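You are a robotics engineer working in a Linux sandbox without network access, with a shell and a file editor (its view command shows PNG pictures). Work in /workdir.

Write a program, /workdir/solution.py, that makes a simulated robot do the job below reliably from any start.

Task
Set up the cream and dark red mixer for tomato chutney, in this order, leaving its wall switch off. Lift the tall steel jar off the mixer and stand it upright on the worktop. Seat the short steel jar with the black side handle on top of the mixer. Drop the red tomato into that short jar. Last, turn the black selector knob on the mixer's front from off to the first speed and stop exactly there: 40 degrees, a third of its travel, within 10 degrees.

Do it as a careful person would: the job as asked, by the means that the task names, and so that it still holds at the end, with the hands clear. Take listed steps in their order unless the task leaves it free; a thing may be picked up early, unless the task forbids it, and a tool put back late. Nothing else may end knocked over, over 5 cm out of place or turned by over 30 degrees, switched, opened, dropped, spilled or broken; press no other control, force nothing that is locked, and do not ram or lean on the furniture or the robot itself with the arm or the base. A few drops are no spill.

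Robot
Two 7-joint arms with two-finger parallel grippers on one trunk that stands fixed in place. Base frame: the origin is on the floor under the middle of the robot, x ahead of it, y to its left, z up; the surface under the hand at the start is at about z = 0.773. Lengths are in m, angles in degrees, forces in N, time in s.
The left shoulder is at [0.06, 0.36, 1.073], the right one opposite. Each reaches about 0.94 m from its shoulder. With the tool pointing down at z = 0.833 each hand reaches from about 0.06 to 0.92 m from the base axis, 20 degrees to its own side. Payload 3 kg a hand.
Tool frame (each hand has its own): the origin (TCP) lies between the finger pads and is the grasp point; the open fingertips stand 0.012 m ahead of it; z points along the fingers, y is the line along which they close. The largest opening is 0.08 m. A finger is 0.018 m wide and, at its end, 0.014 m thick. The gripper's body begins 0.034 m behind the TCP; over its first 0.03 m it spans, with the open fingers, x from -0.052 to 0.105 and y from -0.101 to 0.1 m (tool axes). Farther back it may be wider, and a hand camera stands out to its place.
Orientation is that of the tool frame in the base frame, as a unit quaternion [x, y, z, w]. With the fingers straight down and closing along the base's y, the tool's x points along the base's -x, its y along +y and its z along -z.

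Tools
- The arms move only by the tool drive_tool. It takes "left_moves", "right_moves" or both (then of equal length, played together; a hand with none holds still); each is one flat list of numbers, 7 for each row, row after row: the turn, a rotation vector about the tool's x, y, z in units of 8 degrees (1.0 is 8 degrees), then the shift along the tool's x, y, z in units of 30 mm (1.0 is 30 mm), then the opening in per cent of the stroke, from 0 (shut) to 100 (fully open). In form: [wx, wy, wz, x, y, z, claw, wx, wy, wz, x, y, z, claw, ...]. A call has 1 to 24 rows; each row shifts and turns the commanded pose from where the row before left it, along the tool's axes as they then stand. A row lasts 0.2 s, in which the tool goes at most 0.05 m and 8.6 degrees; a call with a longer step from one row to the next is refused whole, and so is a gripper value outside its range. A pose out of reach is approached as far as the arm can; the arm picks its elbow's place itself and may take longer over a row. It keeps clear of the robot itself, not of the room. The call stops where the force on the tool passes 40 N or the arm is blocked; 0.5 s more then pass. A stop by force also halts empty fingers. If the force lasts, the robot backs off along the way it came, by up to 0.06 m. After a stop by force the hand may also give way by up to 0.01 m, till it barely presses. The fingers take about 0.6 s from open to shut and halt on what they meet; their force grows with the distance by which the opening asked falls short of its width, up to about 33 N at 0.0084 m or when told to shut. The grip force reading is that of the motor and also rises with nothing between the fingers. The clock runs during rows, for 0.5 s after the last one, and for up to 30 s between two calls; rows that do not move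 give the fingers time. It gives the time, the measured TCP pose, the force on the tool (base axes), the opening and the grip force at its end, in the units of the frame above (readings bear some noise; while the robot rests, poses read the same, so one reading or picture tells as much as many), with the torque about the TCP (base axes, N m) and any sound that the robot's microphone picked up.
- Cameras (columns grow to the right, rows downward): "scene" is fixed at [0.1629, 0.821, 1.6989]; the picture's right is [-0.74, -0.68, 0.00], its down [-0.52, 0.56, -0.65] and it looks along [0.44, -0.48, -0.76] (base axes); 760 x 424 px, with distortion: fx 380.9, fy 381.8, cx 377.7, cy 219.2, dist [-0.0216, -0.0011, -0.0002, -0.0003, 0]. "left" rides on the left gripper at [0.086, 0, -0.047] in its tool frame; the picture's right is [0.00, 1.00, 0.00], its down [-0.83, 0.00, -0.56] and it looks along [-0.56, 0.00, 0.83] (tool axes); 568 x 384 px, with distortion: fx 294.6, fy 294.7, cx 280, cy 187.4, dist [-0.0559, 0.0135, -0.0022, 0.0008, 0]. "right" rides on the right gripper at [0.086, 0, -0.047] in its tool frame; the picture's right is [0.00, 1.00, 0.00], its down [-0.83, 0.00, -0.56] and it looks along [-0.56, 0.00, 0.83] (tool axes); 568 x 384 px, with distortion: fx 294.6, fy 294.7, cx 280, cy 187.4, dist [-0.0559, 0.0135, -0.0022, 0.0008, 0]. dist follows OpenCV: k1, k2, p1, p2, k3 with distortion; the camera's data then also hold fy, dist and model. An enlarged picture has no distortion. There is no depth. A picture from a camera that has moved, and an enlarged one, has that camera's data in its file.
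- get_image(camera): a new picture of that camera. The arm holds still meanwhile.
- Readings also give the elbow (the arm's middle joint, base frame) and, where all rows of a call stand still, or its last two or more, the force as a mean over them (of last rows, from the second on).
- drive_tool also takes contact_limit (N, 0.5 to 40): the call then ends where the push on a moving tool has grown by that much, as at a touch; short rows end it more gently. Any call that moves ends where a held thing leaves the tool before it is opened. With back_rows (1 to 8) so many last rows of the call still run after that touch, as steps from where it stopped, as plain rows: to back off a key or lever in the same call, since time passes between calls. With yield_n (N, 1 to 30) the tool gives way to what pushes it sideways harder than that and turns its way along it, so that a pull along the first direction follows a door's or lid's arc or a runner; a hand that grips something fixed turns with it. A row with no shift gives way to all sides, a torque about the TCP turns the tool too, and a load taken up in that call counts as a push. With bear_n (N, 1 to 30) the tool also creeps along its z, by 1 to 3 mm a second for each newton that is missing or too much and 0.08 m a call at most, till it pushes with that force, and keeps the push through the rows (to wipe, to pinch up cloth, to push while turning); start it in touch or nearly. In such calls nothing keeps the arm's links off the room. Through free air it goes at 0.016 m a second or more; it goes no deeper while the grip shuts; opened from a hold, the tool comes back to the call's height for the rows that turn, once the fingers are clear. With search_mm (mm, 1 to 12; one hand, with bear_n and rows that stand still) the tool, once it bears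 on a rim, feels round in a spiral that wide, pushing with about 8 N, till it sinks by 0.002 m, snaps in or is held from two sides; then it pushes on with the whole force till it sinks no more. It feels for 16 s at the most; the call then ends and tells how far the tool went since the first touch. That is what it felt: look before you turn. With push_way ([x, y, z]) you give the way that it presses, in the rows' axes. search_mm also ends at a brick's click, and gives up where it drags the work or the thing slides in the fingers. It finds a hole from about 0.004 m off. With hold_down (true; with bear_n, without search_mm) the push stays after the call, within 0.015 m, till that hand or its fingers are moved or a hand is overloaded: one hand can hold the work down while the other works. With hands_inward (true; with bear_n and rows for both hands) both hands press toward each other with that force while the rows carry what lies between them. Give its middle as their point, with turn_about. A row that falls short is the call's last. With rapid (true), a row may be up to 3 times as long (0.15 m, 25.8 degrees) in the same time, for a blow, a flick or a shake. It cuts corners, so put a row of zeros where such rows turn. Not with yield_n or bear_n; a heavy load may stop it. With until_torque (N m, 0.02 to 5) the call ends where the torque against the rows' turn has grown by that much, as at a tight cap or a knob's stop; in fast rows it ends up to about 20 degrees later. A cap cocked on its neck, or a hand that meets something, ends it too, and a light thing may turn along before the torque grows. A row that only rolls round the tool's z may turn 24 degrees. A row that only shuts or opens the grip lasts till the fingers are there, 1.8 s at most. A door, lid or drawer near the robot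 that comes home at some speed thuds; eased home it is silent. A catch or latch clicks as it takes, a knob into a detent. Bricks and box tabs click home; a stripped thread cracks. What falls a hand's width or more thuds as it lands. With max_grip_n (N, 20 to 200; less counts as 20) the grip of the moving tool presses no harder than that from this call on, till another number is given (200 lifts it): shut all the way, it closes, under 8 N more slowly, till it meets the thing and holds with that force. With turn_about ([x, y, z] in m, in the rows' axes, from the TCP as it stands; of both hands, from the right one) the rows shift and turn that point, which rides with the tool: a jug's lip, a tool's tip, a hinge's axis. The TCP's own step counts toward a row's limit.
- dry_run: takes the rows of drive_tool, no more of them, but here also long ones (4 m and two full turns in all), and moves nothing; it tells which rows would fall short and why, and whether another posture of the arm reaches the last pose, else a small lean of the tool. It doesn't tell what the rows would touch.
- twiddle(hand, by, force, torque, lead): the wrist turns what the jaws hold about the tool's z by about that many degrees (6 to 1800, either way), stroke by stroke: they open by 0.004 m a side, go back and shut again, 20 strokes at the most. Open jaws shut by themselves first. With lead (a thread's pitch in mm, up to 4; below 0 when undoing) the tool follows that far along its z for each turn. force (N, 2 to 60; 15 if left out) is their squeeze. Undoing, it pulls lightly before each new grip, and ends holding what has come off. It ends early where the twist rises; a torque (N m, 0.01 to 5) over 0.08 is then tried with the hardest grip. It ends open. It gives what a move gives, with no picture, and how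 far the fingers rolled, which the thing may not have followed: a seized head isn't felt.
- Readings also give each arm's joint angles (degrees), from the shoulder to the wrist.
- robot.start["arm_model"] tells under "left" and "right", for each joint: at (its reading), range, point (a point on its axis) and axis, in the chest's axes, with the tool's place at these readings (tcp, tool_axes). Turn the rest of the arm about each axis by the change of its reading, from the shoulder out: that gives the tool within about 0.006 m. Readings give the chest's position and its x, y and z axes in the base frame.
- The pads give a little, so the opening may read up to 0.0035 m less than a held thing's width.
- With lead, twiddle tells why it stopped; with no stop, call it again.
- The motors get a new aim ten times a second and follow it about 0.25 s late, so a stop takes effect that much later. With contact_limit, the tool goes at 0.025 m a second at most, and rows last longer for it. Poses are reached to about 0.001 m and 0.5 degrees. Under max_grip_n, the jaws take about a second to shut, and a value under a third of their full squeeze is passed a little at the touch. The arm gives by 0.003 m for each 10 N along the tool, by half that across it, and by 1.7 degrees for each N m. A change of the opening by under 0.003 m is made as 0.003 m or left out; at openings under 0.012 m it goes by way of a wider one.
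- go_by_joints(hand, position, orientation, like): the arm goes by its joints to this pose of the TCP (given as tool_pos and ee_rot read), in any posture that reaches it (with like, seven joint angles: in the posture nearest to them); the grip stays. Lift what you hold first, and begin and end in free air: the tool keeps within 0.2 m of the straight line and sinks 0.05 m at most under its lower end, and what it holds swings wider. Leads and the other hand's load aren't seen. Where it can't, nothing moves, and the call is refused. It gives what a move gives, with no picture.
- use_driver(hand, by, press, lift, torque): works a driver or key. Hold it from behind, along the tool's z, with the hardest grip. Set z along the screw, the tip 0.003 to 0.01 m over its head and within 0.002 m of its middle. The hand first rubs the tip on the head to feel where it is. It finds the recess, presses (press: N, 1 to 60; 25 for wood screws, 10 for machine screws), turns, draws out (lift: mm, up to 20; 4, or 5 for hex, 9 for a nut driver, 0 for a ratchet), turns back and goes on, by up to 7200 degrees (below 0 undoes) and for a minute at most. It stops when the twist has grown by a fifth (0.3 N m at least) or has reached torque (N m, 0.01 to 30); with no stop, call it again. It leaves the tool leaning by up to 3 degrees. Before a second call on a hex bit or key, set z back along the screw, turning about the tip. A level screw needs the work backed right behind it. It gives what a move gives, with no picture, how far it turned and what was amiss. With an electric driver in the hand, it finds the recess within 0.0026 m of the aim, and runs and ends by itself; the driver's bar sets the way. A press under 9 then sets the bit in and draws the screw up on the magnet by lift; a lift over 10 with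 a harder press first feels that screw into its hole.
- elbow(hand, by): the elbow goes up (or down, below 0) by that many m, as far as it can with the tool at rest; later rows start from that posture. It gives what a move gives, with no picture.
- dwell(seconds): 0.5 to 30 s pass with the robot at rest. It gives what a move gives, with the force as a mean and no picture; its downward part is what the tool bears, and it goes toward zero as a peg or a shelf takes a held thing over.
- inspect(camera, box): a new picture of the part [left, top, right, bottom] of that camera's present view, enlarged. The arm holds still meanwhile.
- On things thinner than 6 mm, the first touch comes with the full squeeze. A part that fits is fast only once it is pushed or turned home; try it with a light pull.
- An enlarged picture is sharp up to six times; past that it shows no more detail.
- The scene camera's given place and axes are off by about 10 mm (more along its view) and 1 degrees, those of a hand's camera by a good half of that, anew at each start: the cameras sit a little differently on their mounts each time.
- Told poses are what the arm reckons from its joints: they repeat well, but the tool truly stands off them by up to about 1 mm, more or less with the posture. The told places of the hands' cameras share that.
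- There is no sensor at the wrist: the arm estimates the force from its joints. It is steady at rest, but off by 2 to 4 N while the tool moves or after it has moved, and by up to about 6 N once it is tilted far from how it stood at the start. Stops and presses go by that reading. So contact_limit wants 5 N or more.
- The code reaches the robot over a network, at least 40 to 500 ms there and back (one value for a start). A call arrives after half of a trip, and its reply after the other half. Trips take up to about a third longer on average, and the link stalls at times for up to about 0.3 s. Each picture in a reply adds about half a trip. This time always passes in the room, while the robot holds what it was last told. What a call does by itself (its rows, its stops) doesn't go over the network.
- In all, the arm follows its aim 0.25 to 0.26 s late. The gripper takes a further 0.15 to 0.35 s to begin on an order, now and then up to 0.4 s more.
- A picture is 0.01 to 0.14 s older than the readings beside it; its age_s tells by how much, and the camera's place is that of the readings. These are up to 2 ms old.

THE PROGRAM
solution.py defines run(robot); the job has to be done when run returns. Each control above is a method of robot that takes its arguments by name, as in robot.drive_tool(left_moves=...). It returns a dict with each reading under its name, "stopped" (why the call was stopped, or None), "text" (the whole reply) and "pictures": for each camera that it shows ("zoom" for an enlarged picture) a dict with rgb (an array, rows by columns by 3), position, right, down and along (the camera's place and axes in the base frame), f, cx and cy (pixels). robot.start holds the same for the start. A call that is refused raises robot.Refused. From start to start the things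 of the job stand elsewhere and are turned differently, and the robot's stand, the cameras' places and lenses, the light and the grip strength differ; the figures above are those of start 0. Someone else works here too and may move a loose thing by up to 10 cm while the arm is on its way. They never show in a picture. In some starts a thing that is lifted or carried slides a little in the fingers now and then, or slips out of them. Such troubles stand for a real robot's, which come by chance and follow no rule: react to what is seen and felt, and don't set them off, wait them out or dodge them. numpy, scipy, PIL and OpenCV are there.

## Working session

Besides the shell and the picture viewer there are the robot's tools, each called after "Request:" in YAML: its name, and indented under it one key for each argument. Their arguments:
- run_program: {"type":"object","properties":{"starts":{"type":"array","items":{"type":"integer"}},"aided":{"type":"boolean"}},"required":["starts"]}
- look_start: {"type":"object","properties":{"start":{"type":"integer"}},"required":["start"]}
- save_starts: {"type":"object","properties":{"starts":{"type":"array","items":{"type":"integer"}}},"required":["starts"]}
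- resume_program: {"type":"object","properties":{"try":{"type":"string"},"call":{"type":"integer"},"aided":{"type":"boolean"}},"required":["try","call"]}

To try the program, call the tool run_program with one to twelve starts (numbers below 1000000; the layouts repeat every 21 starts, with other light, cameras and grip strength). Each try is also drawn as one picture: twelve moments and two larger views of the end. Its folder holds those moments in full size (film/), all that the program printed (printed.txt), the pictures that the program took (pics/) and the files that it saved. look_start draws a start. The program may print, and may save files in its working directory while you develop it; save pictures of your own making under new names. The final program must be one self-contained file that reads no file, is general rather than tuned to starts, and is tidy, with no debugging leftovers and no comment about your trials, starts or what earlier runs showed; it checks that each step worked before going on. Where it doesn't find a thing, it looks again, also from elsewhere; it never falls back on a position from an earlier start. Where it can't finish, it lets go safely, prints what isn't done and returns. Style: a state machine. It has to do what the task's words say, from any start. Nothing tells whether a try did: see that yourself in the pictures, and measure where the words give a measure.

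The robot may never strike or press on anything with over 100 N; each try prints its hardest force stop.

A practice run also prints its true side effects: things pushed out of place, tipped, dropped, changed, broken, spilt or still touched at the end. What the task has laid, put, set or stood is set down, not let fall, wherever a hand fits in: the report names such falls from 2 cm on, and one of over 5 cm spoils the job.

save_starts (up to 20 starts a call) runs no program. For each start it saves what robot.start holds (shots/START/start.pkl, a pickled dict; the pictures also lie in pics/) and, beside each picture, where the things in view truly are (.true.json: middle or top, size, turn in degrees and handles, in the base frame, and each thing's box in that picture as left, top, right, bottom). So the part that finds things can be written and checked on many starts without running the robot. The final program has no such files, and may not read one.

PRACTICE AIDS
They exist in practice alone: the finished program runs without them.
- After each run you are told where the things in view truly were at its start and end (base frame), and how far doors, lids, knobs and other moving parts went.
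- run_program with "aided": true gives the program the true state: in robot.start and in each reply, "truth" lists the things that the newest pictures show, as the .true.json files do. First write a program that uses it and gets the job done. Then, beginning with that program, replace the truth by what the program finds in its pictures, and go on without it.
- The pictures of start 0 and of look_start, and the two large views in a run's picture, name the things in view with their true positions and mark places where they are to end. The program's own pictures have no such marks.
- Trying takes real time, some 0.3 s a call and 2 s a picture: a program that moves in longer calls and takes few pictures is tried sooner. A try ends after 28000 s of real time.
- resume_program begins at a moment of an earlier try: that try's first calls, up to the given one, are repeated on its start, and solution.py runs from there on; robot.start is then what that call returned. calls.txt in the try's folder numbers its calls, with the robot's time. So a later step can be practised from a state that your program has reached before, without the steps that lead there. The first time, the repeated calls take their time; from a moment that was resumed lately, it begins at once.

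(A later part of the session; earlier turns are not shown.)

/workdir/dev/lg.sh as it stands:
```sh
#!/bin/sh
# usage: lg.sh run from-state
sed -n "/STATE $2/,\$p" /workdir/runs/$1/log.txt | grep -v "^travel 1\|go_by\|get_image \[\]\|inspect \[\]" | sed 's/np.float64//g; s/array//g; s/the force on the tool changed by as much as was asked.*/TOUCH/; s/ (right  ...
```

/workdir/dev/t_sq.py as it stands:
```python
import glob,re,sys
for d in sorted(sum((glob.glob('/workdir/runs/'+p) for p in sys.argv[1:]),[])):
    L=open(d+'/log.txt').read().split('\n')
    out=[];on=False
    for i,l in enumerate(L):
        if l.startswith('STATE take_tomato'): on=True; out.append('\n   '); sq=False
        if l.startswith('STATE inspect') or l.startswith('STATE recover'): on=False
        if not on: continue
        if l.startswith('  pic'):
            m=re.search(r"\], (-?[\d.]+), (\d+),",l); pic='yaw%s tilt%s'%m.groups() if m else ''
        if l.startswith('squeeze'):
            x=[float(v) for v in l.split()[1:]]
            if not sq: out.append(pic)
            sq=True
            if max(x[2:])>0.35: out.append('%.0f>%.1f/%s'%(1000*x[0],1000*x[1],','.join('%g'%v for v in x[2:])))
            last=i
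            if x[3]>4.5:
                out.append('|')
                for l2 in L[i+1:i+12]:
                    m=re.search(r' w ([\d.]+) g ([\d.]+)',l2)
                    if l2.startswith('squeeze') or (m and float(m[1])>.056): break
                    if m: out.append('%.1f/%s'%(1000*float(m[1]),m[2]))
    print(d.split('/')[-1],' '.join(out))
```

Request:
run_program:
  starts: [210,211,212,213,214,215,216,217,218,219,220]

```text
start 210: the program ran to its end; ended at 666 s after 308 calls; force stops 0; side effects: none; picture: runs/056_start210/film.png
truly, at the start (base frame, m): tall mixer jar middle [0.861, -0.07, 1.018], turned 7.0 degrees; main worktop top [0.545, 0.699, 0.773], turned 7.0 degrees; small mixer jar middle [0.641, -0.106, 0.826], turned 91.0 degrees; mixer jar seat top [0.837, -0.073, 0.933], turned 7.0 degrees; ripe tomato middle [0.448, 0.106, 0.791], turned -83.0 degrees; mixer speed knob middle [0.726, -0.086, 0.841], turned to 0.0 degrees (shut 0.0, open 120.0); puri press lid middle [0.6, 0.375, 0.897], turned to 110.0 degrees (shut 0.0, open 110.0); pressure cooker lid middle [0.622, -0.447, 1.069], turned 157.0 degrees; brass mortar middle [0.58, 0.229, 0.816], turned 7.0 degrees; brass pestle middle [0.692, 0.212, 0.861], turned 7.0 degrees; tall mixer jar lid middle [0.837, -0.073, 1.125], turned 7.0 degrees; pressure cooker middle [0.633, -0.451, 0.97], turned 157.0 degrees; kadhi ladle middle [0.908, 0.379, 1.248], turned -83.0 degrees; peeled chikoo middle [0.688, 0.349, 0.796], turned 4.0 degrees; small steel bowl middle [0.696, 0.355, 0.788], turned 94.0 degrees; small mixer jar lid middle [0.381, 0.377, 0.794], turned 7.0 degrees
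truly, at the end (base frame, m): tall mixer jar middle [0.6, 0.074, 0.858], turned -4.0 degrees; main worktop top [0.545, 0.699, 0.773], turned 7.0 degrees; small mixer jar middle [0.818, -0.057, 0.986], turned 139.0 degrees; mixer jar seat top [0.837, -0.073, 0.933], turned 7.0 degrees; ripe tomato middle [0.503, 0.263, 0.791], turned -149.0 degrees; mixer speed knob middle [0.726, -0.086, 0.841], turned to 0.0 degrees (shut 0.0, open 120.0); tall mixer jar lid middle [0.576, 0.076, 0.965], turned -4.0 degrees; puri press lid middle [0.6, 0.375, 0.897], turned to 110.0 degrees (shut 0.0, open 110.0); brass mortar middle [0.58, 0.23, 0.816], turned 7.0 degrees; brass pestle middle [0.692, 0.212, 0.861], turned 7.0 degrees; small mixer jar lid middle [0.381, 0.377, 0.794], turned 7.0 degrees; peeled chikoo middle [0.688, 0.349, 0.796], turned 4.0 degrees; small steel bowl middle [0.696, 0.355, 0.788], turned 94.0 degrees; puri press middle [0.587, 0.507, 0.806], turned -173.0 degrees; coconut scraper crank middle [0.878, 0.314, 0.913], turned to -0.4 degrees (shut 0.0, open 360.0); kadhi ladle middle [0.908, 0.379, 1.248], turned -83.0 degrees
truly, parts that move: mixer speed knob turns from 0 (shut) to 120 (open) degrees: 0 at the start, 0 to 0 on the way, 0 at the end; puri press lid turns from 0 (shut) to 110 (open) degrees: 110 at the start, 110 to 110 on the way, 110 at the end; mixer wall switch turns from -11 (shut) to 11 (open) degrees: -11 at the start, -11 to -11 on the way, -11 at the end; mixer coupler turns from 0 (shut) to 360 (open) degrees: -0 at the start, -0 to -0 on the way, -0 at the end; top ladle drawer slides from 0 (shut) to 430 (open) mm: 31.4 at the start, 31.4 to 31.4 on the way, 31.4 at the end; coconut scraper crank turns from 0 (shut) to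 360 (open) degrees: -0.4 at the start, -0.4 to -0.4 on the way, -0.4 at the end
Setback in take_tomato: a move was stopped
Setback in take_tomato: there is no way to drop the tomato into the short jar
Setback in take_tomato: there is no way to drop the tomato into the short jar
Setback in take_tomato: the hand met something on its way
Setback in take_tomato: the hand met something on its way
Setback in take_tomato: the hand met something on its way
Not done: drop the tomato into the short jar
Not done: turn the knob to the first speed

start 211: the program ran to its end; ended at 296 s after 155 calls; force stops 0; side effects: none; picture: runs/056_start211/film.png
truly, at the start (base frame, m): tall mixer jar middle [0.841, -0.077, 1.015], turned -3.0 degrees; main worktop top [0.663, 0.735, 0.77], turned -3.0 degrees; small mixer jar middle [0.481, 0.034, 0.822], turned 24.0 degrees; mixer jar seat top [0.817, -0.075, 0.929], turned -3.0 degrees; ripe tomato middle [0.407, -0.101, 0.788], turned 14.0 degrees; mixer speed knob middle [0.705, -0.069, 0.837], turned to 0.0 degrees (shut 0.0, open 120.0); pressure cooker lid middle [0.541, -0.407, 1.065], turned 147.0 degrees; tea pan middle [0.556, -0.681, 0.952], turned 177.0 degrees; puri press lid middle [0.661, 0.407, 0.893], turned to 110.0 degrees (shut 0.0, open 110.0); pressure cooker middle [0.551, -0.413, 0.967], turned 147.0 degrees; small burner knob middle [0.39, -0.672, 0.828], turned to 0.0 degrees (shut 0.0, open 160.0); kadhi ladle middle [0.965, 0.357, 1.244], turned -93.0 degrees; large burner knob middle [0.4, -0.496, 0.828], turned to 0.0 degrees (shut 0.0, open 160.0); brass pestle middle [0.724, 0.23, 0.857], turned -3.0 degrees; brass mortar middle [0.616, 0.267, 0.812], turned -3.0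 degrees; flour sieve middle [0.97, 0.474, 1.299], turned -93.0 degrees
truly, at the end (base frame, m): tall mixer jar middle [0.412, 0.281, 0.855], turned 38.0 degrees; main worktop top [0.663, 0.735, 0.77], turned -3.0 degrees; small mixer jar middle [0.832, -0.057, 0.982], turned 52.0 degrees; mixer jar seat top [0.817, -0.075, 0.929], turned -3.0 degrees; mixer speed knob middle [0.705, -0.069, 0.837], turned to 40.0 degrees (shut 0.0, open 120.0); mixer grinder middle [0.817, -0.075, 0.86], turned -93.0 degrees; peppercorn cup middle [0.778, 0.107, 0.807], turned 2.0 degrees; mixer grinder plug middle [0.967, -0.224, 0.944], turned -93.0 degrees; pressure cooker lid middle [0.541, -0.407, 1.065], turned 147.0 degrees; brass pestle middle [0.724, 0.23, 0.857], turned -3.0 degrees; mixer wall switch middle [0.956, -0.304, 0.949], turned to -11.0 degrees (shut -11.0, open 11.0); pressure cooker middle [0.551, -0.413, 0.967], turned 147.0 degrees; mixer grinder cord middle [0.95, -0.179, 0.805]; brass mortar middle [0.616, 0.267, 0.812], turned -3.0 degrees
truly, parts that move: mixer speed knob turns from 0 (shut) to 120 (open) degrees: 0 at the start, 0 to 40 on the way, 40 at the end; puri press lid turns from 0 (shut) to 110 (open) degrees: 110 at the start, 110 to 110 on the way, 110 at the end; small burner knob turns from 0 (shut) to 160 (open) degrees: 0 at the start, 0 to 0 on the way, 0 at the end; large burner knob turns from 0 (shut) to 160 (open) degrees: 0 at the start, 0 to 0 on the way, 0 at the end; medium burner knob turns from 0 (shut) to 160 (open) degrees: 0 at the start, 0 to 0 on the way, 0 at the end; mixer wall switch turns from -11 (shut) to 11 (open) degrees: -11 at the start, -11 to -11 on the way, -11 at the end; coconut scraper crank turns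 from 0 (shut) to 360 (open) degrees: -0.4 at the start, -0.4 to -0.4 on the way, -0.4 at the end; mixer coupler turns from 0 (shut) to 360 (open) degrees: 0 at the start, 0 to 0 on the way, 0 at the end

start 212: the program ran to its end; ended at 356 s after 155 calls; force stops 0; side effects: none; picture: runs/056_start212/film.png
truly, at the start (base frame, m): tall mixer jar middle [0.797, -0.192, 1.029], turned -4.0 degrees; main worktop top [0.635, 0.623, 0.784], turned -4.0 degrees; small mixer jar middle [0.416, 0.118, 0.837], turned -129.0 degrees; mixer jar seat top [0.772, -0.19, 0.944], turned -4.0 degrees; ripe tomato middle [0.482, -0.121, 0.802], turned -58.0 degrees; mixer speed knob middle [0.661, -0.181, 0.852], turned to 0.0 degrees (shut 0.0, open 120.0); tall mixer jar lid middle [0.772, -0.19, 1.136], turned -4.0 degrees; kadhi ladle middle [0.929, 0.239, 1.259], turned -94.0 degrees; puri press lid middle [0.627, 0.296, 0.908], turned to 110.0 degrees (shut 0.0, open 110.0); mixer grinder middle [0.772, -0.19, 0.875], turned -94.0 degrees; flour sieve middle [0.937, 0.356, 1.314], turned -94.0 degrees; pressure cooker lid middle [0.489, -0.515, 1.08], turned 146.0 degrees; brass pestle middle [0.686, 0.118, 0.872], turned -4.0 degrees; pressure cooker middle [0.499, -0.522, 0.981], turned 146.0 degrees; peppercorn cup middle [0.737, -0.007, 0.822], turned 1.0 degrees; brass mortar middle [0.579, 0.156, 0.827], turned -4.0 degrees
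truly, at the end (base frame, m): tall mixer jar middle [0.382, -0.033, 0.869], turned 14.0 degrees; main worktop top [0.635, 0.623, 0.784], turned -4.0 degrees; small mixer jar middle [0.757, -0.207, 0.997], turned -130.0 degrees; mixer jar seat top [0.772, -0.19, 0.944], turned -4.0 degrees; ripe tomato middle [0.787, -0.193, 0.998], turned -27.0 degrees; mixer speed knob middle [0.661, -0.181, 0.852], turned to 39.8 degrees (shut 0.0, open 120.0); mixer grinder middle [0.772, -0.19, 0.875], turned -94.0 degrees; tall mixer jar lid middle [0.358, -0.039, 0.976], turned 14.0 degrees; peppercorn cup middle [0.737, -0.007, 0.822], turned 1.0 degrees; mixer grinder plug middle [0.919, -0.342, 0.959], turned -94.0 degrees; pressure cooker lid middle [0.489, -0.515, 1.08], turned 146.0 degrees; brass pestle middle [0.686, 0.118, 0.872], turned -4.0 degrees; mixer wall switch middle [0.907, -0.421, 0.963], turned to -11.0 degrees (shut -11.0, open 11.0); pressure cooker middle [0.499, -0.522, 0.981], turned 146.0 degrees; mixer grinder cord middle [0.904, -0.297, 0.82]; brass mortar middle [0.579, 0.156, 0.827], turned -4.0 degrees
truly, parts that move: mixer speed knob turns from 0 (shut) to 120 (open) degrees: 0 at the start, 0 to 39.8 on the way, 39.8 at the end; puri press lid turns from 0 (shut) to 110 (open) degrees: 110 at the start, 110 to 110 on the way, 110 at the end; mixer wall switch turns from -11 (shut) to 11 (open) degrees: -11 at the start, -11 to -11 on the way, -11 at the end; coconut scraper crank turns from 0 (shut) to 360 (open) degrees: -0.4 at the start, -0.4 to -0.4 on the way, -0.4 at the end; top ladle drawer slides from 0 (shut) to 430 (open) mm: 0 at the start, 0 to 0 on the way, 0 at the end; mixer coupler turns from 0 (shut) to 360 (open) degrees: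 -0 at the start, -0 to -0 on the way, -0 at the end; middle ladle drawer slides from 0 (shut) to 430 (open) mm: 0 at the start, 0 to 0 on the way, 0 at the end

start 213: the program ran to its end; ended at 327 s after 156 calls; force stops 0; side effects: none; picture: runs/056_start213/film.png
truly, at the start (base frame, m): tall mixer jar middle [0.859, -0.198, 1.024], turned -2.0 degrees; main worktop top [0.656, 0.607, 0.779], turned -2.0 degrees; small mixer jar middle [0.478, -0.027, 0.832], turned 152.0 degrees; mixer jar seat top [0.835, -0.198, 0.939], turned -2.0 degrees; ripe tomato middle [0.369, -0.272, 0.797], turned 106.0 degrees; mixer speed knob middle [0.723, -0.195, 0.847], turned to 0.0 degrees (shut 0.0, open 120.0); tall mixer jar lid middle [0.835, -0.198, 1.131], turned -2.0 degrees; puri press lid middle [0.665, 0.28, 0.903], turned to 110.0 degrees (shut 0.0, open 110.0); pressure cooker lid middle [0.569, -0.537, 1.075], turned 148.0 degrees; kadhi ladle middle [0.97, 0.239, 1.254], turned -92.0 degrees; pressure cooker middle [0.579, -0.543, 0.976], turned 148.0 degrees; flour sieve middle [0.972, 0.356, 1.309], turned -92.0 degrees; brass pestle middle [0.733, 0.105, 0.867], turned -2.0 degrees
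truly, at the end (base frame, m): tall mixer jar middle [0.438, 0.146, 0.864], turned 40.0 degrees; main worktop top [0.656, 0.607, 0.779], turned -2.0 degrees; small mixer jar middle [0.812, -0.19, 0.992], turned 157.0 degrees; mixer jar seat top [0.834, -0.198, 0.939], turned -1.0 degrees; mixer speed knob middle [0.723, -0.195, 0.847], turned to 39.9 degrees (shut 0.0, open 120.0); mixer grinder middle [0.834, -0.198, 0.87], turned -91.0 degrees; peppercorn cup middle [0.79, -0.016, 0.817], turned 4.0 degrees; mixer grinder plug middle [0.989, -0.342, 0.954], turned -92.0 degrees; pressure cooker lid middle [0.569, -0.537, 1.075], turned 148.0 degrees; brass pestle middle [0.733, 0.105, 0.867], turned -2.0 degrees; pressure cooker middle [0.579, -0.543, 0.976], turned 148.0 degrees; mixer wall switch middle [0.981, -0.422, 0.959], turned to -11.0 degrees (shut -11.0, open 11.0); mixer grinder cord middle [0.971, -0.298, 0.815]; tall mixer jar lid middle [0.419, 0.13, 0.971], turned 40.0 degrees; brass mortar middle [0.624, 0.138, 0.822], turned -2.0 degrees
truly, parts that move: mixer speed knob turns from 0 (shut) to 120 (open) degrees: 0 at the start, 0 to 39.9 on the way, 39.9 at the end; puri press lid turns from 0 (shut) to 110 (open) degrees: 110 at the start, 110 to 110 on the way, 110 at the end; mixer wall switch turns from -11 (shut) to 11 (open) degrees: -11 at the start, -11 to -11 on the way, -11 at the end; coconut scraper crank turns from 0 (shut) to 360 (open) degrees: -0.4 at the start, -0.4 to -0.4 on the way, -0.4 at the end; mixer coupler turns from 0 (shut) to 360 (open) degrees: -0 at the start, -0 to -0 on the way, -0 at the end; top ladle drawer slides from 0 (shut) to 430 (open) mm: 0 at the start, 0 to 0 on the way, 0 at the end; large burner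 knob turns from 0 (shut) to 160 (open) degrees: 0 at the start, 0 to 0 on the way, 0 at the end; middle ladle drawer slides from 0 (shut) to 430 (open) mm: 71.8 at the start, 71.8 to 71.8 on the way, 71.8 at the end

start 214: the program ran to its end; ended at 317 s after 156 calls; force stops 0; side effects: none; picture: runs/056_start214/film.png
truly, at the start (base frame, m): tall mixer jar middle [0.91, -0.352, 1.018], turned 0.0 degrees; main worktop top [0.683, 0.447, 0.773], turned 0.0 degrees; small mixer jar middle [0.472, -0.108, 0.826], turned 104.0 degrees; mixer jar seat top [0.885, -0.353, 0.933], turned 0.0 degrees; ripe tomato middle [0.464, -0.418, 0.791], turned -169.0 degrees; mixer speed knob middle [0.774, -0.353, 0.841], turned to 0.0 degrees (shut 0.0, open 120.0); puri press lid middle [0.701, 0.12, 0.897], turned to 110.0 degrees (shut 0.0, open 110.0); tall mixer jar lid middle [0.885, -0.353, 1.125], turned 0.0 degrees; pressure cooker lid middle [0.63, -0.7, 1.069], turned 150.0 degrees; small mixer jar lid middle [0.484, 0.146, 0.794], turned 0.0 degrees; brass mortar middle [0.664, -0.023, 0.816], turned 0.0 degrees
truly, at the end (base frame, m): tall mixer jar middle [0.645, -0.173, 0.858], turned 2.0 degrees; main worktop top [0.683, 0.447, 0.773], turned 0.0 degrees; small mixer jar middle [0.871, -0.334, 0.986], turned 126.0 degrees; mixer jar seat top [0.885, -0.353, 0.933], turned 0.0 degrees; ripe tomato middle [0.896, -0.338, 0.985], turned 166.0 degrees; mixer speed knob middle [0.774, -0.353, 0.841], turned to 40.2 degrees (shut 0.0, open 120.0); tall mixer jar lid middle [0.62, -0.174, 0.965], turned 2.0 degrees; mixer grinder middle [0.885, -0.353, 0.864], turned -90.0 degrees; mixer grinder plug middle [1.044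, -0.492, 0.948], turned -90.0 degrees; pressure cooker lid middle [0.63, -0.7, 1.069], turned 150.0 degrees; peppercorn cup middle [0.836, -0.173, 0.811], turned 6.0 degrees; pressure cooker middle [0.64, -0.706, 0.97], turned 150.0 degrees; mixer wall switch middle [1.038, -0.572, 0.953], turned to -11.0 degrees (shut -11.0, open 11.0); mixer grinder cord middle [1.025, -0.448, 0.809]; brass pestle middle [0.774, -0.053, 0.861], turned 0.0 degrees
truly, parts that move: mixer speed knob turns from 0 (shut) to 120 (open) degrees: 0 at the start, 0 to 40.2 on the way, 40.2 at the end; puri press lid turns from 0 (shut) to 110 (open) degrees: 110 at the start, 110 to 110 on the way, 110 at the end; mixer wall switch turns from -11 (shut) to 11 (open) degrees: -11 at the start, -11 to -11 on the way, -11 at the end; coconut scraper crank turns from 0 (shut) to 360 (open) degrees: -0.4 at the start, -0.4 to -0.4 on the way, -0.4 at the end; mixer coupler turns from 0 (shut) to 360 (open) degrees: 0 at the start, 0 to 0 on the way, 0 at the end; top ladle drawer slides from 0 (shut) to 430 (open) mm: 51 at the start, 51 to 51 on the way, 51 at the end; middle ladle drawer slides from 0 (shut) to 430 (open) mm: 75.9 at the start, 75.9 to 75.9 on the way, 75.9 at the end

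start 215: the program ran to its end; ended at 302 s after 155 calls; force stops 0; side effects: none; picture: runs/056_start215/film.png
truly, at the start (base frame, m): tall mixer jar middle [0.846, -0.383, 1.014], turned -5.0 degrees; main worktop top [0.686, 0.433, 0.769], turned -5.0 degrees; small mixer jar middle [0.55, -0.26, 0.822], turned 53.0 degrees; mixer jar seat top [0.822, -0.381, 0.929], turned -5.0 degrees; ripe tomato middle [0.368, -0.182, 0.787], turned 158.0 degrees; mixer speed knob middle [0.711, -0.372, 0.837], turned to 0.0 degrees (shut 0.0, open 120.0); puri press lid middle [0.677, 0.105, 0.893], turned to 110.0 degrees (shut 0.0, open 110.0); pressure cooker lid middle [0.539, -0.706, 1.064], turned 145.0 degrees; kadhi ladle middle [0.979, 0.048, 1.244], turned -95.0 degrees; tall mixer jar lid middle [0.822, -0.381, 1.12], turned -5.0 degrees; flour sieve middle [0.988, 0.165, 1.299], turned -95.0 degrees
truly, at the end (base frame, m): tall mixer jar middle [0.493, -0.478, 0.854], turned -18.0 degrees; main worktop top [0.686, 0.433, 0.769], turned -5.0 degrees; small mixer jar middle [0.817, -0.358, 0.982], turned 102.0 degrees; mixer jar seat top [0.822, -0.381, 0.929], turned -4.0 degrees; ripe tomato middle [0.838, -0.368, 0.986], turned 143.0 degrees; mixer speed knob middle [0.711, -0.372, 0.837], turned to 40.7 degrees (shut 0.0, open 120.0); tall mixer jar lid middle [0.469, -0.471, 0.96], turned -18.0 degrees; mixer grinder middle [0.822, -0.381, 0.86], turned -94.0 degrees; mixer grinder plug middle [0.969, -0.533, 0.944], turned -95.0 degrees; peppercorn cup middle [0.787, -0.197, 0.807], turned 1.0 degrees; pressure cooker lid middle [0.539, -0.706, 1.064], turned 145.0 degrees; mixer wall switch middle [0.956, -0.612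, 0.948], turned to -11.0 degrees (shut -11.0, open 11.0); brass pestle middle [0.736, -0.073, 0.856], turned -5.0 degrees; pressure cooker middle [0.549, -0.713, 0.966], turned 145.0 degrees; mixer grinder cord middle [0.953, -0.488, 0.805]; brass mortar middle [0.629, -0.034, 0.812], turned -5.0 degrees
truly, parts that move: mixer speed knob turns from 0 (shut) to 120 (open) degrees: 0 at the start, 0 to 40.7 on the way, 40.7 at the end; puri press lid turns from 0 (shut) to 110 (open) degrees: 110 at the start, 110 to 110 on the way, 110 at the end; mixer wall switch turns from -11 (shut) to 11 (open) degrees: -11 at the start, -11 to -11 on the way, -11 at the end; coconut scraper crank turns from 0 (shut) to 360 (open) degrees: -0.4 at the start, -0.4 to -0.4 on the way, -0.4 at the end; mixer coupler turns from 0 (shut) to 360 (open) degrees: -0 at the start, -0 to -0 on the way, -0 at the end; top ladle drawer slides from 0 (shut) to 430 (open) mm: 0 at the start, 0 to 0 on the way, 0 at the end; middle ladle drawer slides from 0 (shut) to 430 (open) mm: 73.1 at the start, 73.1 to 73.1 on the way, 73.1 at the end

start 216: the program ran to its end; ended at 340 s after 155 calls; force stops 0; side effects: none; picture: runs/056_start216/film.png
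truly, at the start (base frame, m): tall mixer jar middle [0.86, -0.05, 1.026], turned 4.0 degrees; main worktop top [0.577, 0.732, 0.781], turned 4.0 degrees; small mixer jar middle [0.55, -0.13, 0.833], turned 154.0 degrees; ripe tomato middle [0.342, 0.166, 0.799], turned 113.0 degrees; mixer speed knob middle [0.725, -0.06, 0.849], turned to 0.0 degrees (shut 0.0, open 120.0); tall mixer jar lid middle [0.836, -0.052, 1.132], turned 4.0 degrees; pressure cooker lid middle [0.606, -0.416, 1.076], turned 154.0 degrees; puri press lid middle [0.619, 0.406, 0.904], turned to 110.0 degrees (shut 0.0, open 110.0); pressure cooker middle [0.616, -0.421, 0.978], turned 154.0 degrees; brass mortar middle [0.592, 0.261, 0.824], turned 4.0 degrees; brass pestle middle [0.704, 0.24, 0.868], turned 4.0 degrees; kadhi ladle middle [0.926, 0.396, 1.255], turned -86.0 degrees
truly, at the end (base frame, m): tall mixer jar middle [0.523, 0.125, 0.866], turned 0.0 degrees; main worktop top [0.577, 0.732, 0.781], turned 4.0 degrees; small mixer jar middle [0.813, -0.055, 0.993], turned -172.0 degrees; mixer speed knob middle [0.725, -0.06, 0.849], turned to 39.9 degrees (shut 0.0, open 120.0); mixer grinder middle [0.836, -0.052, 0.872], turned -86.0 degrees; tall mixer jar lid middle [0.499, 0.125, 0.972], turned 0.0 degrees; peppercorn cup middle [0.774, 0.124, 0.818], turned 10.0 degrees; mixer grinder plug middle [1.004, -0.179, 0.956], turned -86.0 degrees; pressure cooker lid middle [0.606, -0.416, 1.076], turned 154.0 degrees; brass pestle middle [0.704, 0.24, 0.868], turned 4.0 degrees; mixer wall switch middle [1.004, -0.26, 0.96], turned to -11.0 degrees (shut -11.0, open 11.0); pressure cooker middle [0.616, -0.421, 0.978], turned 154.0 degrees; mixer grinder cord middle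 [0.982, -0.137, 0.817]; brass mortar middle [0.592, 0.261, 0.824], turned 4.0 degrees
truly, parts that move: mixer speed knob turns from 0 (shut) to 120 (open) degrees: 0 at the start, 0 to 39.9 on the way, 39.9 at the end; puri press lid turns from 0 (shut) to 110 (open) degrees: 110 at the start, 110 to 110 on the way, 110 at the end; mixer wall switch turns from -11 (shut) to 11 (open) degrees: -11 at the start, -11 to -11 on the way, -11 at the end; coconut scraper crank turns from 0 (shut) to 360 (open) degrees: -0.4 at the start, -0.4 to -0.4 on the way, -0.4 at the end; top ladle drawer slides from 0 (shut) to 430 (open) mm: 0 at the start, 0 to 0 on the way, 0 at the end; mixer coupler turns from 0 (shut) to 360 (open) degrees: -0 at the start, -0 to -0 on the way, -0 at the end; large burner knob turns from 0 (shut) to 160 (open) degrees: 0 at the start, 0 to 0 on the way, 0 at the end

start 217: the program ran to its end; ended at 378 s after 181 calls; force stops 0; side effects: none; picture: runs/056_start217/film.png
truly, at the start (base frame, m): tall mixer jar middle [0.928, -0.368, 1.018], turned -5.0 degrees; main worktop top [0.772, 0.448, 0.773], turned -5.0 degrees; small mixer jar middle [0.52, -0.356, 0.825], turned -159.0 degrees; mixer jar seat top [0.903, -0.366, 0.933], turned -5.0 degrees; ripe tomato middle [0.478, -0.119, 0.791], turned -144.0 degrees; mixer speed knob middle [0.792, -0.357, 0.841], turned to 0.0 degrees (shut 0.0, open 120.0)
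truly, at the end (base frame, m): tall mixer jar middle [0.719, -0.175, 0.858], turned -18.0 degrees; main worktop top [0.772, 0.448, 0.773], turned -5.0 degrees; small mixer jar middle [0.884, -0.383, 0.985], turned -142.0 degrees; mixer jar seat top [0.903, -0.367, 0.933], turned -5.0 degrees; ripe tomato middle [0.918, -0.381, 0.986], turned -135.0 degrees; mixer speed knob middle [0.792, -0.357, 0.841], turned to 40.2 degrees (shut 0.0, open 120.0); tall mixer jar lid middle [0.695, -0.168, 0.964], turned -18.0 degrees; mixer grinder middle [0.903, -0.367, 0.864], turned -95.0 degrees; mixer grinder plug middle [1.049, -0.519, 0.948], turned -95.0 degrees; pressure cooker lid middle [0.618, -0.69, 1.068], turned 145.0 degrees; peppercorn cup middle [0.87, -0.183, 0.81], turned 1.0 degrees; pressure cooker middle [0.628, -0.697, 0.97], turned 145.0 degrees; mixer wall switch middle [1.036, -0.599, 0.952], turned to -11.0 degrees (shut -11.0, open 11.0); mixer grinder cord middle [1.034, -0.474, 0.809]; brass pestle middle [0.819, -0.058, 0.86], turned -5.0 degrees
truly, parts that move: mixer speed knob turns from 0 (shut) to 120 (open) degrees: 0 at the start, 0 to 40.2 on the way, 40.2 at the end; mixer wall switch turns from -11 (shut) to 11 (open) degrees: -11 at the start, -11 to -11 on the way, -11 at the end; puri press lid turns from 0 (shut) to 110 (open) degrees: 110 at the start, 110 to 110 on the way, 110 at the end; coconut scraper crank turns from 0 (shut) to 360 (open) degrees: -0.4 at the start, -0.4 to -0.4 on the way, -0.4 at the end; mixer coupler turns from 0 (shut) to 360 (open) degrees: 0 at the start, 0 to 0 on the way, 0 at the end; top ladle drawer slides from 0 (shut) to 430 (open) mm: 67.2 at the start, 67.2 to 67.2 on the way, 67.2 at the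 end
Setback in take_short_jar: the short jar is no longer where it was

start 218: the program ran to its end; ended at 318 s after 156 calls; force stops 0; side effects: none; picture: runs/056_start218/film.png
truly, at the start (base frame, m): tall mixer jar middle [0.816, -0.235, 1.016], turned -3.0 degrees; main worktop top [0.64, 0.577, 0.771], turned -3.0 degrees; small mixer jar middle [0.395, -0.007, 0.823], turned -157.0 degrees; mixer jar seat top [0.792, -0.234, 0.931], turned -3.0 degrees; ripe tomato middle [0.27, -0.257, 0.789], turned -155.0 degrees; mixer speed knob middle [0.68, -0.227, 0.839], turned to 0.0 degrees (shut 0.0, open 120.0); tall mixer jar lid middle [0.792, -0.234, 1.122], turned -3.0 degrees; puri press lid middle [0.638, 0.249, 0.895], turned to 110.0 degrees (shut 0.0, open 110.0); pressure cooker lid middle [0.515, -0.564, 1.066], turned 147.0 degrees; kadhi ladle middle [0.941, 0.198, 1.245], turned -93.0 degrees; brass pestle middle [0.7, 0.072, 0.858], turned -3.0 degrees; brass mortar middle [0.592, 0.109, 0.814], turned -3.0 degrees; flour sieve middle [0.947, 0.315, 1.301], turned -93.0 degrees
truly, at the end (base frame, m): tall mixer jar middle [0.58, -0.054, 0.856], turned 18.0 degrees; main worktop top [0.64, 0.577, 0.771], turned -3.0 degrees; small mixer jar middle [0.772, -0.245, 0.983], turned -147.0 degrees; mixer jar seat top [0.792, -0.234, 0.931], turned -3.0 degrees; ripe tomato middle [0.798, -0.251, 0.985], turned -161.0 degrees; mixer speed knob middle [0.68, -0.227, 0.839], turned to 40.2 degrees (shut 0.0, open 120.0); tall mixer jar lid middle [0.556, -0.061, 0.962], turned 18.0 degrees; mixer grinder middle [0.792, -0.234, 0.862], turned -93.0 degrees; mixer grinder plug middle [0.941, -0.383, 0.946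], turned -93.0 degrees; pressure cooker lid middle [0.515, -0.564, 1.066], turned 147.0 degrees; peppercorn cup middle [0.753, -0.051, 0.809], turned 2.0 degrees; mixer wall switch middle [0.93, -0.463, 0.95], turned to -11.0 degrees (shut -11.0, open 11.0); pressure cooker middle [0.525, -0.571, 0.968], turned 147.0 degrees; mixer grinder cord middle [0.925, -0.338, 0.807]; brass pestle middle [0.7, 0.072, 0.858], turned -3.0 degrees
truly, parts that move: mixer speed knob turns from 0 (shut) to 120 (open) degrees: 0 at the start, 0 to 40.2 on the way, 40.2 at the end; puri press lid turns from 0 (shut) to 110 (open) degrees: 110 at the start, 110 to 110 on the way, 110 at the end; mixer wall switch turns from -11 (shut) to 11 (open) degrees: -11 at the start, -11 to -11 on the way, -11 at the end; coconut scraper crank turns from 0 (shut) to 360 (open) degrees: -0.4 at the start, -0.4 to -0.4 on the way, -0.4 at the end; mixer coupler turns from 0 (shut) to 360 (open) degrees: 0 at the start, 0 to 0 on the way, 0 at the end; top ladle drawer slides from 0 (shut) to 430 (open) mm: 0 at the start, 0 to 0 on the way, 0 at the end; large burner knob turns from 0 (shut) to 160 (open) degrees: 0 at the start, 0 to 0 on the way, 0 at the end; middle ladle drawer slides from 0 (shut) to 430 (open) mm: 81.9 at the start, 81.9 to 81.9 on the way, 81.9 at the end

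start 219: the program ran to its end; ended at 395 s after 222 calls; force stops 0; side effects: none; picture: runs/056_start219/film.png
truly, at the start (base frame, m): tall mixer jar middle [0.86, 0.08, 1.029], turned 5.0 degrees; main worktop top [0.563, 0.856, 0.783], turned 5.0 degrees; small mixer jar middle [0.581, 0.221, 0.836], turned 135.0 degrees; mixer jar seat top [0.836, 0.078, 0.943], turned 5.0 degrees; ripe tomato middle [0.398, 0.306, 0.801], turned 40.0 degrees; mixer speed knob middle [0.725, 0.068, 0.851], turned to 0.0 degrees (shut 0.0, open 120.0); puri press lid middle [0.61, 0.532, 0.907], turned to 110.0 degrees (shut 0.0, open 110.0); pressure cooker lid middle [0.612, -0.291, 1.079], turned 155.0 degrees; tea pan middle [0.668, -0.56, 0.966], turned -175.0 degrees; small burner knob middle [0.503, -0.575, 0.841], turned to 0.0 degrees (shut 0.0, open 160.0); large burner knob middle [0.487, -0.4, 0.841], turned to 0.0 degrees (shut 0.0, open 160.0); pressure cooker middle [0.623, -0.296, 0.981], turned 155.0 degrees; brass mortar middle [0.586, 0.386, 0.826], turned 5.0 degrees; brass pestle middle [0.699, 0.366, 0.871], turned 5.0 degrees; kadhi ladle middle [0.918, 0.527, 1.258], turned -85.0 degrees; medium burner knob middle [0.519, -0.751, 0.841], turned to 0.0 degrees (shut 0.0, open 160.0)
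truly, at the end (base frame, m): tall mixer jar middle [0.386, 0.169, 0.869], turned 35.0 degrees; main worktop top [0.563, 0.856, 0.783], turned 5.0 degrees; small mixer jar middle [0.829, 0.099, 0.996], turned 105.0 degrees; mixer jar seat top [0.836, 0.078, 0.943], turned 5.0 degrees; ripe tomato middle [0.398, 0.306, 0.801], turned 40.0 degrees; mixer speed knob middle [0.725, 0.068, 0.851], turned to 0.0 degrees (shut 0.0, open 120.0); tall mixer jar lid middle [0.366, 0.155, 0.975], turned 35.0 degrees; brass mortar middle [0.586, 0.386, 0.826], turned 5.0 degrees; puri press lid middle [0.61, 0.532, 0.907], turned to 110.0 degrees (shut 0.0, open 110.0); small mixer jar lid middle [0.391, 0.539, 0.804], turned 5.0 degrees; brass pestle middle [0.699, 0.366, 0.871], turned 5.0 degrees
truly, parts that move: mixer speed knob turns from 0 (shut) to 120 (open) degrees: 0 at the start, 0 to 0 on the way, 0 at the end; puri press lid turns from 0 (shut) to 110 (open) degrees: 110 at the start, 110 to 110 on the way, 110 at the end; small burner knob turns from 0 (shut) to 160 (open) degrees: 0 at the start, 0 to 0 on the way, 0 at the end; large burner knob turns from 0 (shut) to 160 (open) degrees: 0 at the start, 0 to 0 on the way, 0 at the end; medium burner knob turns from 0 (shut) to 160 (open) degrees: 0 at the start, 0 to 0 on the way, 0 at the end; mixer wall switch turns from -11 (shut) to 11 (open) degrees: -11 at the start, -11 to -11 on the way, -11 at the end; coconut scraper crank turns from 0 (shut) to 360 (open) degrees: -0.4 at the start, -0.4 to -0.4 on the way, -0.4 at the end; mixer coupler turns from 0 (shut) to 360 (open) degrees: 0 at the start, 0 to 0 on the way, 0 at the end
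Setback in take_tomato: a pose was out of reach
Setback in take_tomato: a pose was out of reach
Setback in take_tomato: a pose was out of reach
Setback in take_tomato: a pose was out of reach
Setback in take_tomato: a pose was out of reach
Setback in take_tomato: a pose was out of reach
Not done: drop the tomato into the short jar
Not done: turn the knob to the first speed

start 220: the program ran to its end; ended at 345 s after 155 calls; force stops 0; side effects: none; picture: runs/056_start220/film.png
truly, at the start (base frame, m): tall mixer jar middle [0.812, -0.318, 1.013], turned -3.0 degrees; main worktop top [0.636, 0.493, 0.768], turned -3.0 degrees; small mixer jar middle [0.358, -0.208, 0.82], turned -91.0 degrees; ripe tomato middle [0.492, -0.09, 0.786], turned 86.0 degrees; mixer speed knob middle [0.676, -0.31, 0.836], turned to 0.0 degrees (shut 0.0, open 120.0); puri press lid middle [0.633, 0.166, 0.892], turned to 110.0 degrees (shut 0.0, open 110.0); kadhi ladle middle [0.937, 0.115, 1.242], turned -93.0 degrees; tall mixer jar lid middle [0.788, -0.317, 1.119], turned -3.0 degrees; flour sieve middle [0.943, 0.232, 1.298], turned -93.0 degrees; brass pestle middle [0.696, -0.011, 0.855], turned -3.0 degrees; coconut scraper crank middle [0.896, 0.056, 0.908], turned to -0.4 degrees (shut 0.0, open 360.0); bhaji masher middle [0.948, 0.349, 1.251], turned -93.0 degrees; brass mortar middle [0.588, 0.025, 0.811], turned -3.0 degrees; peeled chikoo middle [0.715, 0.124, 0.791], turned -6.0 degrees; small steel bowl middle [0.724, 0.129, 0.783], turned 84.0 degrees; puri press lever middle [0.654, 0.467, 0.944], turned to 120.0 degrees (shut 0.0, open 120.0)
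truly, at the end (base frame, m): tall mixer jar middle [0.38, 0.044, 0.853], turned 45.0 degrees; main worktop top [0.636, 0.493, 0.768], turned -3.0 degrees; small mixer jar middle [0.808, -0.33, 0.98], turned -37.0 degrees; ripe tomato middle [0.796, -0.296, 0.984], turned 50.0 degrees; mixer speed knob middle [0.676, -0.311, 0.836], turned to 40.3 degrees (shut 0.0, open 120.0); mixer grinder middle [0.788, -0.317, 0.859], turned -93.0 degrees; peppercorn cup middle [0.749, -0.134, 0.806], turned 2.0 degrees; mixer grinder plug middle [0.937, -0.466, 0.943], turned -93.0 degrees; pressure cooker lid middle [0.511, -0.648, 1.063], turned 147.0 degrees; brass pestle middle [0.696, -0.011, 0.855], turned -3.0 degrees; mixer wall switch middle [0.927, -0.546, 0.947], turned to -11.0 degrees (shut -11.0, open 11.0); mixer grinder cord middle [0.921, -0.421, 0.804]; brass mortar middle [0.588, 0.025, 0.811], turned -3.0 degrees
truly, parts that move: mixer speed knob turns from 0 (shut) to 120 (open) degrees: 0 at the start, 0 to 40.3 on the way, 40.3 at the end; puri press lid turns from 0 (shut) to 110 (open) degrees: 110 at the start, 110 to 110 on the way, 110 at the end; coconut scraper crank turns from 0 (shut) to 360 (open) degrees: -0.4 at the start, -0.4 to -0.4 on the way, -0.4 at the end; puri press lever turns from 0 (shut) to 120 (open) degrees: 120 at the start, 120 to 120 on the way, 120 at the end; mixer wall switch turns from -11 (shut) to 11 (open) degrees: -11 at the start, -11 to -11 on the way, -11 at the end; mixer coupler turns from 0 (shut) to 360 (open) degrees: 0 at the start, 0 to 0 on the way, 0 at the end; top ladle drawer slides from 0 (shut) to 430 (open) mm: 0 at the start, 0 to 0 on the way, 0 at the end
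```

```bash
cd /workdir; dev/lg.sh 056_start219 take_tomato 200 260 | grep -v "^plans\|^ring\|  pic\|^standing\|^red\|^on mixer\|^survey\|STATE [ris]" | head -30; python dev/t_sq.py '056*' | grep yaw | cut -c1-100
```

```text
STATE take_tomato
plan drop the tomato into the short jar 3024 -1.5793 10.9843 0.1359 0.7752 [('grip', (50.0), (-117.0)), ('place', (55.0), (119.0))]
  drive r t 191.2 [0.3982, 0.3093, 1.1087] F [1.1, 1.5, -0.5] w 0.0715 g 0.0 q [74, 45, -1, 51, -39, 91, -79] 
  drive r t 196.2 [0.3974, 0.3093, 1.0526] F [1.9, 1.7, -2.8] w 0.0715 g 0.1 q [48, 55, 51, 56, -76, 101, -66] ['right hand out of reach, approached as far as the arm can: row 17 (row 17: the arm would meet the other arm; short by 0.003 m and 0.0 degrees)']
SETBACK a pose was out of reach
  drive r t 198.2 [0.3982, 0.3094, 1.0821] F [-0.9, 1.0, -3.2] w 0.0715 g 0.0 q [50, 54, 50, 52, -75, 103, -69] 
  drive r t 199.6 [0.3984, 0.3092, 1.1322] F [-0.6, -0.4, -2.7] w 0.0715 g 0.0 q [55, 54, 48, 42, -76, 107, -76] 
  drive r t 200.9 [0.3984, 0.3093, 1.132] F [-0.6, -0.5, -2.7] w 0.0796 g 0.0 q [55, 54, 48, 42, -76, 107, -76] 
STATE take_tomato
plan drop the tomato into the short jar 3024 -1.5886 10.8758 0.1327 0.7752 [('grip', (50.0), (-117.0)), ('place', (55.0), (119.0))]
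  drive r t 227.2 [0.3978, 0.3086, 1.1094] F [0.4, 0.2, -2.3] w 0.0715 g 0.1 q [74, 46, -1, 50, -39, 92, -78] 
  drive r t 233.8 [0.3983, 0.3084, 1.0486] F [0.7, -0.2, -1.4] w 0.0715 g 0.0 q [43, 62, 68, 56, -90, 108, -65] 
  drive r t 235.6 [0.3983, 0.3084, 1.0486] F [0.6, -0.1, -1.3] w 0.0715 g 0.0 q [43, 62, 68, 56, -90, 108, -65] ['right hand out of reach, approached as far as the arm can: row 6 (row 6: the arm would meet the other arm; short by 0.003 m and 0.0 degrees)']
SETBACK a pose was out of reach
  drive r t 237.5 [0.3986, 0.3083, 1.0791] F [1.3, 1.3, -2.7] w 0.0715 g 0.0 q [45, 60, 67, 53, -90, 109, -68] 
  drive r t 238.8 [0.3982, 0.3083, 1.129] F [-0.9, 0.1, -2.3] w 0.0715 g 0.1 q [50, 59, 65, 43, -90, 112, -74] 
  drive r t 240.8 [0.3981, 0.309, 1.1288] F [-0.1, -0.9, -1.7] w 0.0796 g 0.1 q [51, 59, 65, 42, -90, 112, -74] 
STATE take_tomato
plan drop the tomato into the short jar 3024 -1.5697 10.8059 0.1448 0.7752 [('grip', (50.0), (-117.0)), ('place', (55.0), (119.0))]
  drive r t 268.4 [0.3978, 0.3065, 1.1083] F [0.8, -0.5, -1.8] w 0.0715 g 0.1 q [73, 45, 1, 52, -40, 92, -78] 
  drive r t 274.8 [0.3977, 0.3062, 1.0483] F [-1.1, 1.4, -1.0] w 0.0715 g 0.0 q [45, 57, 58, 58, -82, 103, -65] 
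  drive r t 276.6 [0.3977, 0.3062, 1.0483] F [-1.1, 1.4, -1.1] w 0.0715 g 0.0 q [45, 57, 58, 58, -82, 103, -65] ['right hand out of reach, approached as far as the arm can: row 6 (row 6: the arm would meet the other arm; short by 0.003 m and 0.0 degrees)']
SETBACK a pose was out of reach
  drive r t 279.3 [0.3979, 0.3067, 1.0778] F [-1.0, -0.2, -2.9] w 0.0715 g 0.1 q [46, 57, 61, 54, -84, 106, -68] 
  drive r t 280.5 [0.3975, 0.3068, 1.1281] F [0.7, 0.4, -0.3] w 0.0715 g 0.1 q [51, 56, 59, 45, -84, 110, -74] 
  drive r t 281.6 [0.3976, 0.3067, 1.1279] F [0.7, 0.2, -0.6] w 0.0796 g 0.1 q [51, 56, 59, 45, -84, 110, -74] 
STATE take_tomato
plan drop the tomato into the short jar 3024 -1.5913 10.9346 0.1302 0.7752 [('grip', (50.0), (-117.0)), ('place', (55.0), (119.0))]
  drive r t 308.2 [0.3977, 0.3088, 1.109] F [1.3, 0.8, 0.4] w 0.0715 g 0.2 q [73, 46, 0, 50, -40, 92, -78] 
  drive r t 313.3 [0.3983, 0.309, 1.052] F [-0.5, 1.1, -0.8] w 0.0715 g 0.1 q [50, 53, 46, 56, -72, 99, -67] ['right hand out of reach, approached as far as the arm can: row 17 (row 17: the arm would meet the other arm; short by 0.003 m and 0.0 degrees)']
```

```bash
cd /workdir; dev/lg.sh 056_start210 take_tomato 400 180 | grep -v "^plans\|^ring\|  pic\|^standing\|^red\|^on mixer\|STATE [ris]" | awk '/^  drive/{ if ($0 !~ /TOUCH|stopped|thud/) next } {print}' | sed 's/ q \[[^]]*\]//' | head -60
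```

```text
STATE take_tomato
plan drop the tomato into the short jar 3024 -0.6168 36.0207 0.5072 0.7377 [('grip', (60.0), (110.0)), ('place', (65.0), (110.0))]
tomato off by [ 0.0002 -0.001  -0.    ] [ 0.0003 -0.001  -0.    ]
tomato off by [0.0001 0.0006 0.    ] [0.0001 0.0006 0.0001]
squeeze 0.0462 0.0484 8.3 8.3 8.3
  drive r t 237.8 [0.4478, 0.1051, 0.913] F [0.2, 2.1, 1.7] w 0.046 g 0.0 ['stopped in row 6: the held thing left the tool; the commanded pose is now 
SETBACK a move was stopped
survey [True, np.True_, np.False_, False] [(([-0.465 ,  0.3187,  0.    ]), (34.24258338221007)), (([0.0018, 0.0014, 0.1574]), (135.99915480180525)), (([-0.2936,  0.3715,  0.    ]),
STATE take_tomato
plan drop the tomato into the short jar 3024 -8202.8988 -90.0 -1.6887 -1.375 [('grip', (50.0), (2.0)), ('place', (55.0), (110.0))]
SETBACK there is no way to drop the tomato into the short jar
survey [True, np.True_, np.False_, False] [(([-0.4649,  0.3188,  0.    ]), (34.24258338221007)), (([0.0019, 0.001 , 0.1579]), (137.99733286414133)), (([-0.2931,  0.3723,  0.    ]),
STATE take_tomato
plan drop the tomato into the short jar 3024 -8199.5158 -90.0 -1.6684 -1.375 [('grip', (50.0), (2.0)), ('place', (55.0), (110.0))]
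SETBACK there is no way to drop the tomato into the short jar
survey [True, np.True_, np.False_, False] [(([-0.465 ,  0.3186,  0.    ]), (34.24258338221007)), (([0.0018, 0.0007, 0.1576]), (137.99727692170035)), (([-0.294 ,  0.3715,  0.    ]),
STATE take_tall_jar
plan stand the tall jar on the worktop 1440 -0.64 17.7023 3.4277 22.7446 [('grip', (85.0), (-47.0)), ('place', (85.0), (-121.0))]
  drive r t 392.4 [0.3827, -0.1457, 0.9791] F [-1.1, 1.6, -4.3] w 0.0333 g 31.9 ["stopped in row 15: TOUCH
  drive r t 394.9 [0.3829, -0.1452, 0.9793] F [0.1, 1.3, -4.3] w 0.0333 g 33.1 ["stopped in row 4: TOUCH
tall jar down 0.0014
survey [True, np.True_, np.False_, False] [(([-0.461 , -0.0167,  0.    ]), (-40.31546100751531)), (([ 0.0005, -0.0002,  0.1581]), (140.00049419963065)), (([-0.294 ,  0.3724,  0.   
STATE take_tomato
plan drop the tomato into the short jar 3024 -1.0311 10.3873 0.6473 0.5036 [('grip', (50.0), (-65.0)), ('place', (65.0), (-83.0))]
tomato off by [ 0.0012 -0.0007  0.    ] [ 0.0011 -0.0007 -0.0001]
  drive r t 449.9 [0.5015, 0.2634, 0.8693] F [-0.7, 0.3, 4.1] w 0.072 g 0.2 ["stopped in row 10: TOUCH
  drive r t 452.4 [0.5014, 0.263, 0.869] F [-1.0, -0.3, 3.4] w 0.072 g 0.0 ["stopped in row 5: TOUCH
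SETBACK the hand met something on its way
survey [True, np.True_, np.False_, False] [(([-0.4612, -0.0169,  0.    ]), (-40.31546100751531)), (([0.001 , 0.0006, 0.1579]), (138.00139244463236)), (([-0.2938,  0.3722,  0.    ])
STATE take_tomato
plan drop the tomato into the short jar 3024 -1.2426 10.3849 0.6455 0.2817 [('grip', (50.0), (-65.0)), ('place', (65.0), (-83.0))]
tomato off by [ 0.0008 -0.0002 -0.    ] [ 0.0008 -0.0002 -0.0001]
  drive r t 503.8 [0.5011, 0.2637, 0.8693] F [-0.1, -1.0, 2.5] w 0.072 g 0.1 ["stopped in row 10: TOUCH
  drive r t 506.4 [0.502, 0.2627, 0.8693] F [0.0, -0.8, 2.3] w 0.072 g 0.1 ["stopped in row 4: TOUCH
SETBACK the hand met something on its way
survey [True, np.True_, np.False_, False] [(([-0.4612, -0.017 ,  0.    ]), (-40.31546100751531)), (([0.0016, 0.0011, 0.1579]), (138.00117303867478)), (([-0.2939,  0.3724,  0.    ])
STATE take_tall_jar
plan stand the tall jar on the worktop 1440 -2.2328 15.6148 3.443 15.8902 [('grip', (85.0), (-76.0)), ('place', (85.0), (-40.0))]
  drive r t 598.7 [0.5782, 0.0782, 0.9799] F [0.3, 1.4, -3.7] w 0.0333 g 32.2 ["stopped in row 16: TOUCH
  drive r t 601.1 [0.578, 0.0784, 0.9798] F [0.5, 1.7, -4.3] w 0.0333 g 32.1 ["stopped in row 4: TOUCH
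tall jar down 0.0025
survey [True, np.True_, np.False_, False] [(([-0.2416,  0.1781,  0.    ]), (-4.158533411842046)), (([0.0025, 0.0002, 0.1574]), (137.9904640355226)), (([-0.2937,  0.3729,  0.    ]),
STATE take_tomato
plan drop the tomato into the short jar 3024 -1.617 26.0583 -0.0386 0.4534 [('grip', (70.0), (115.0)), ('place', (65.0), (110.0))]
tomato off by [-0.0009 -0.0019  0.    ] [-0.0003 -0.0016 -0.0008]
  drive r t 658.4 [0.5005, 0.2624, 0.8682] F [-0.8, 0.6, 1.2] w 0.072 g 0.0 ["stopped in row 10: TOUCH
  drive r t 660.9 [0.5003, 0.2624, 0.8684] F [-0.5, 1.8, 1.7] w 0.072 g 0.1 ["stopped in row 5: TOUCH
SETBACK the hand met something on its way
```

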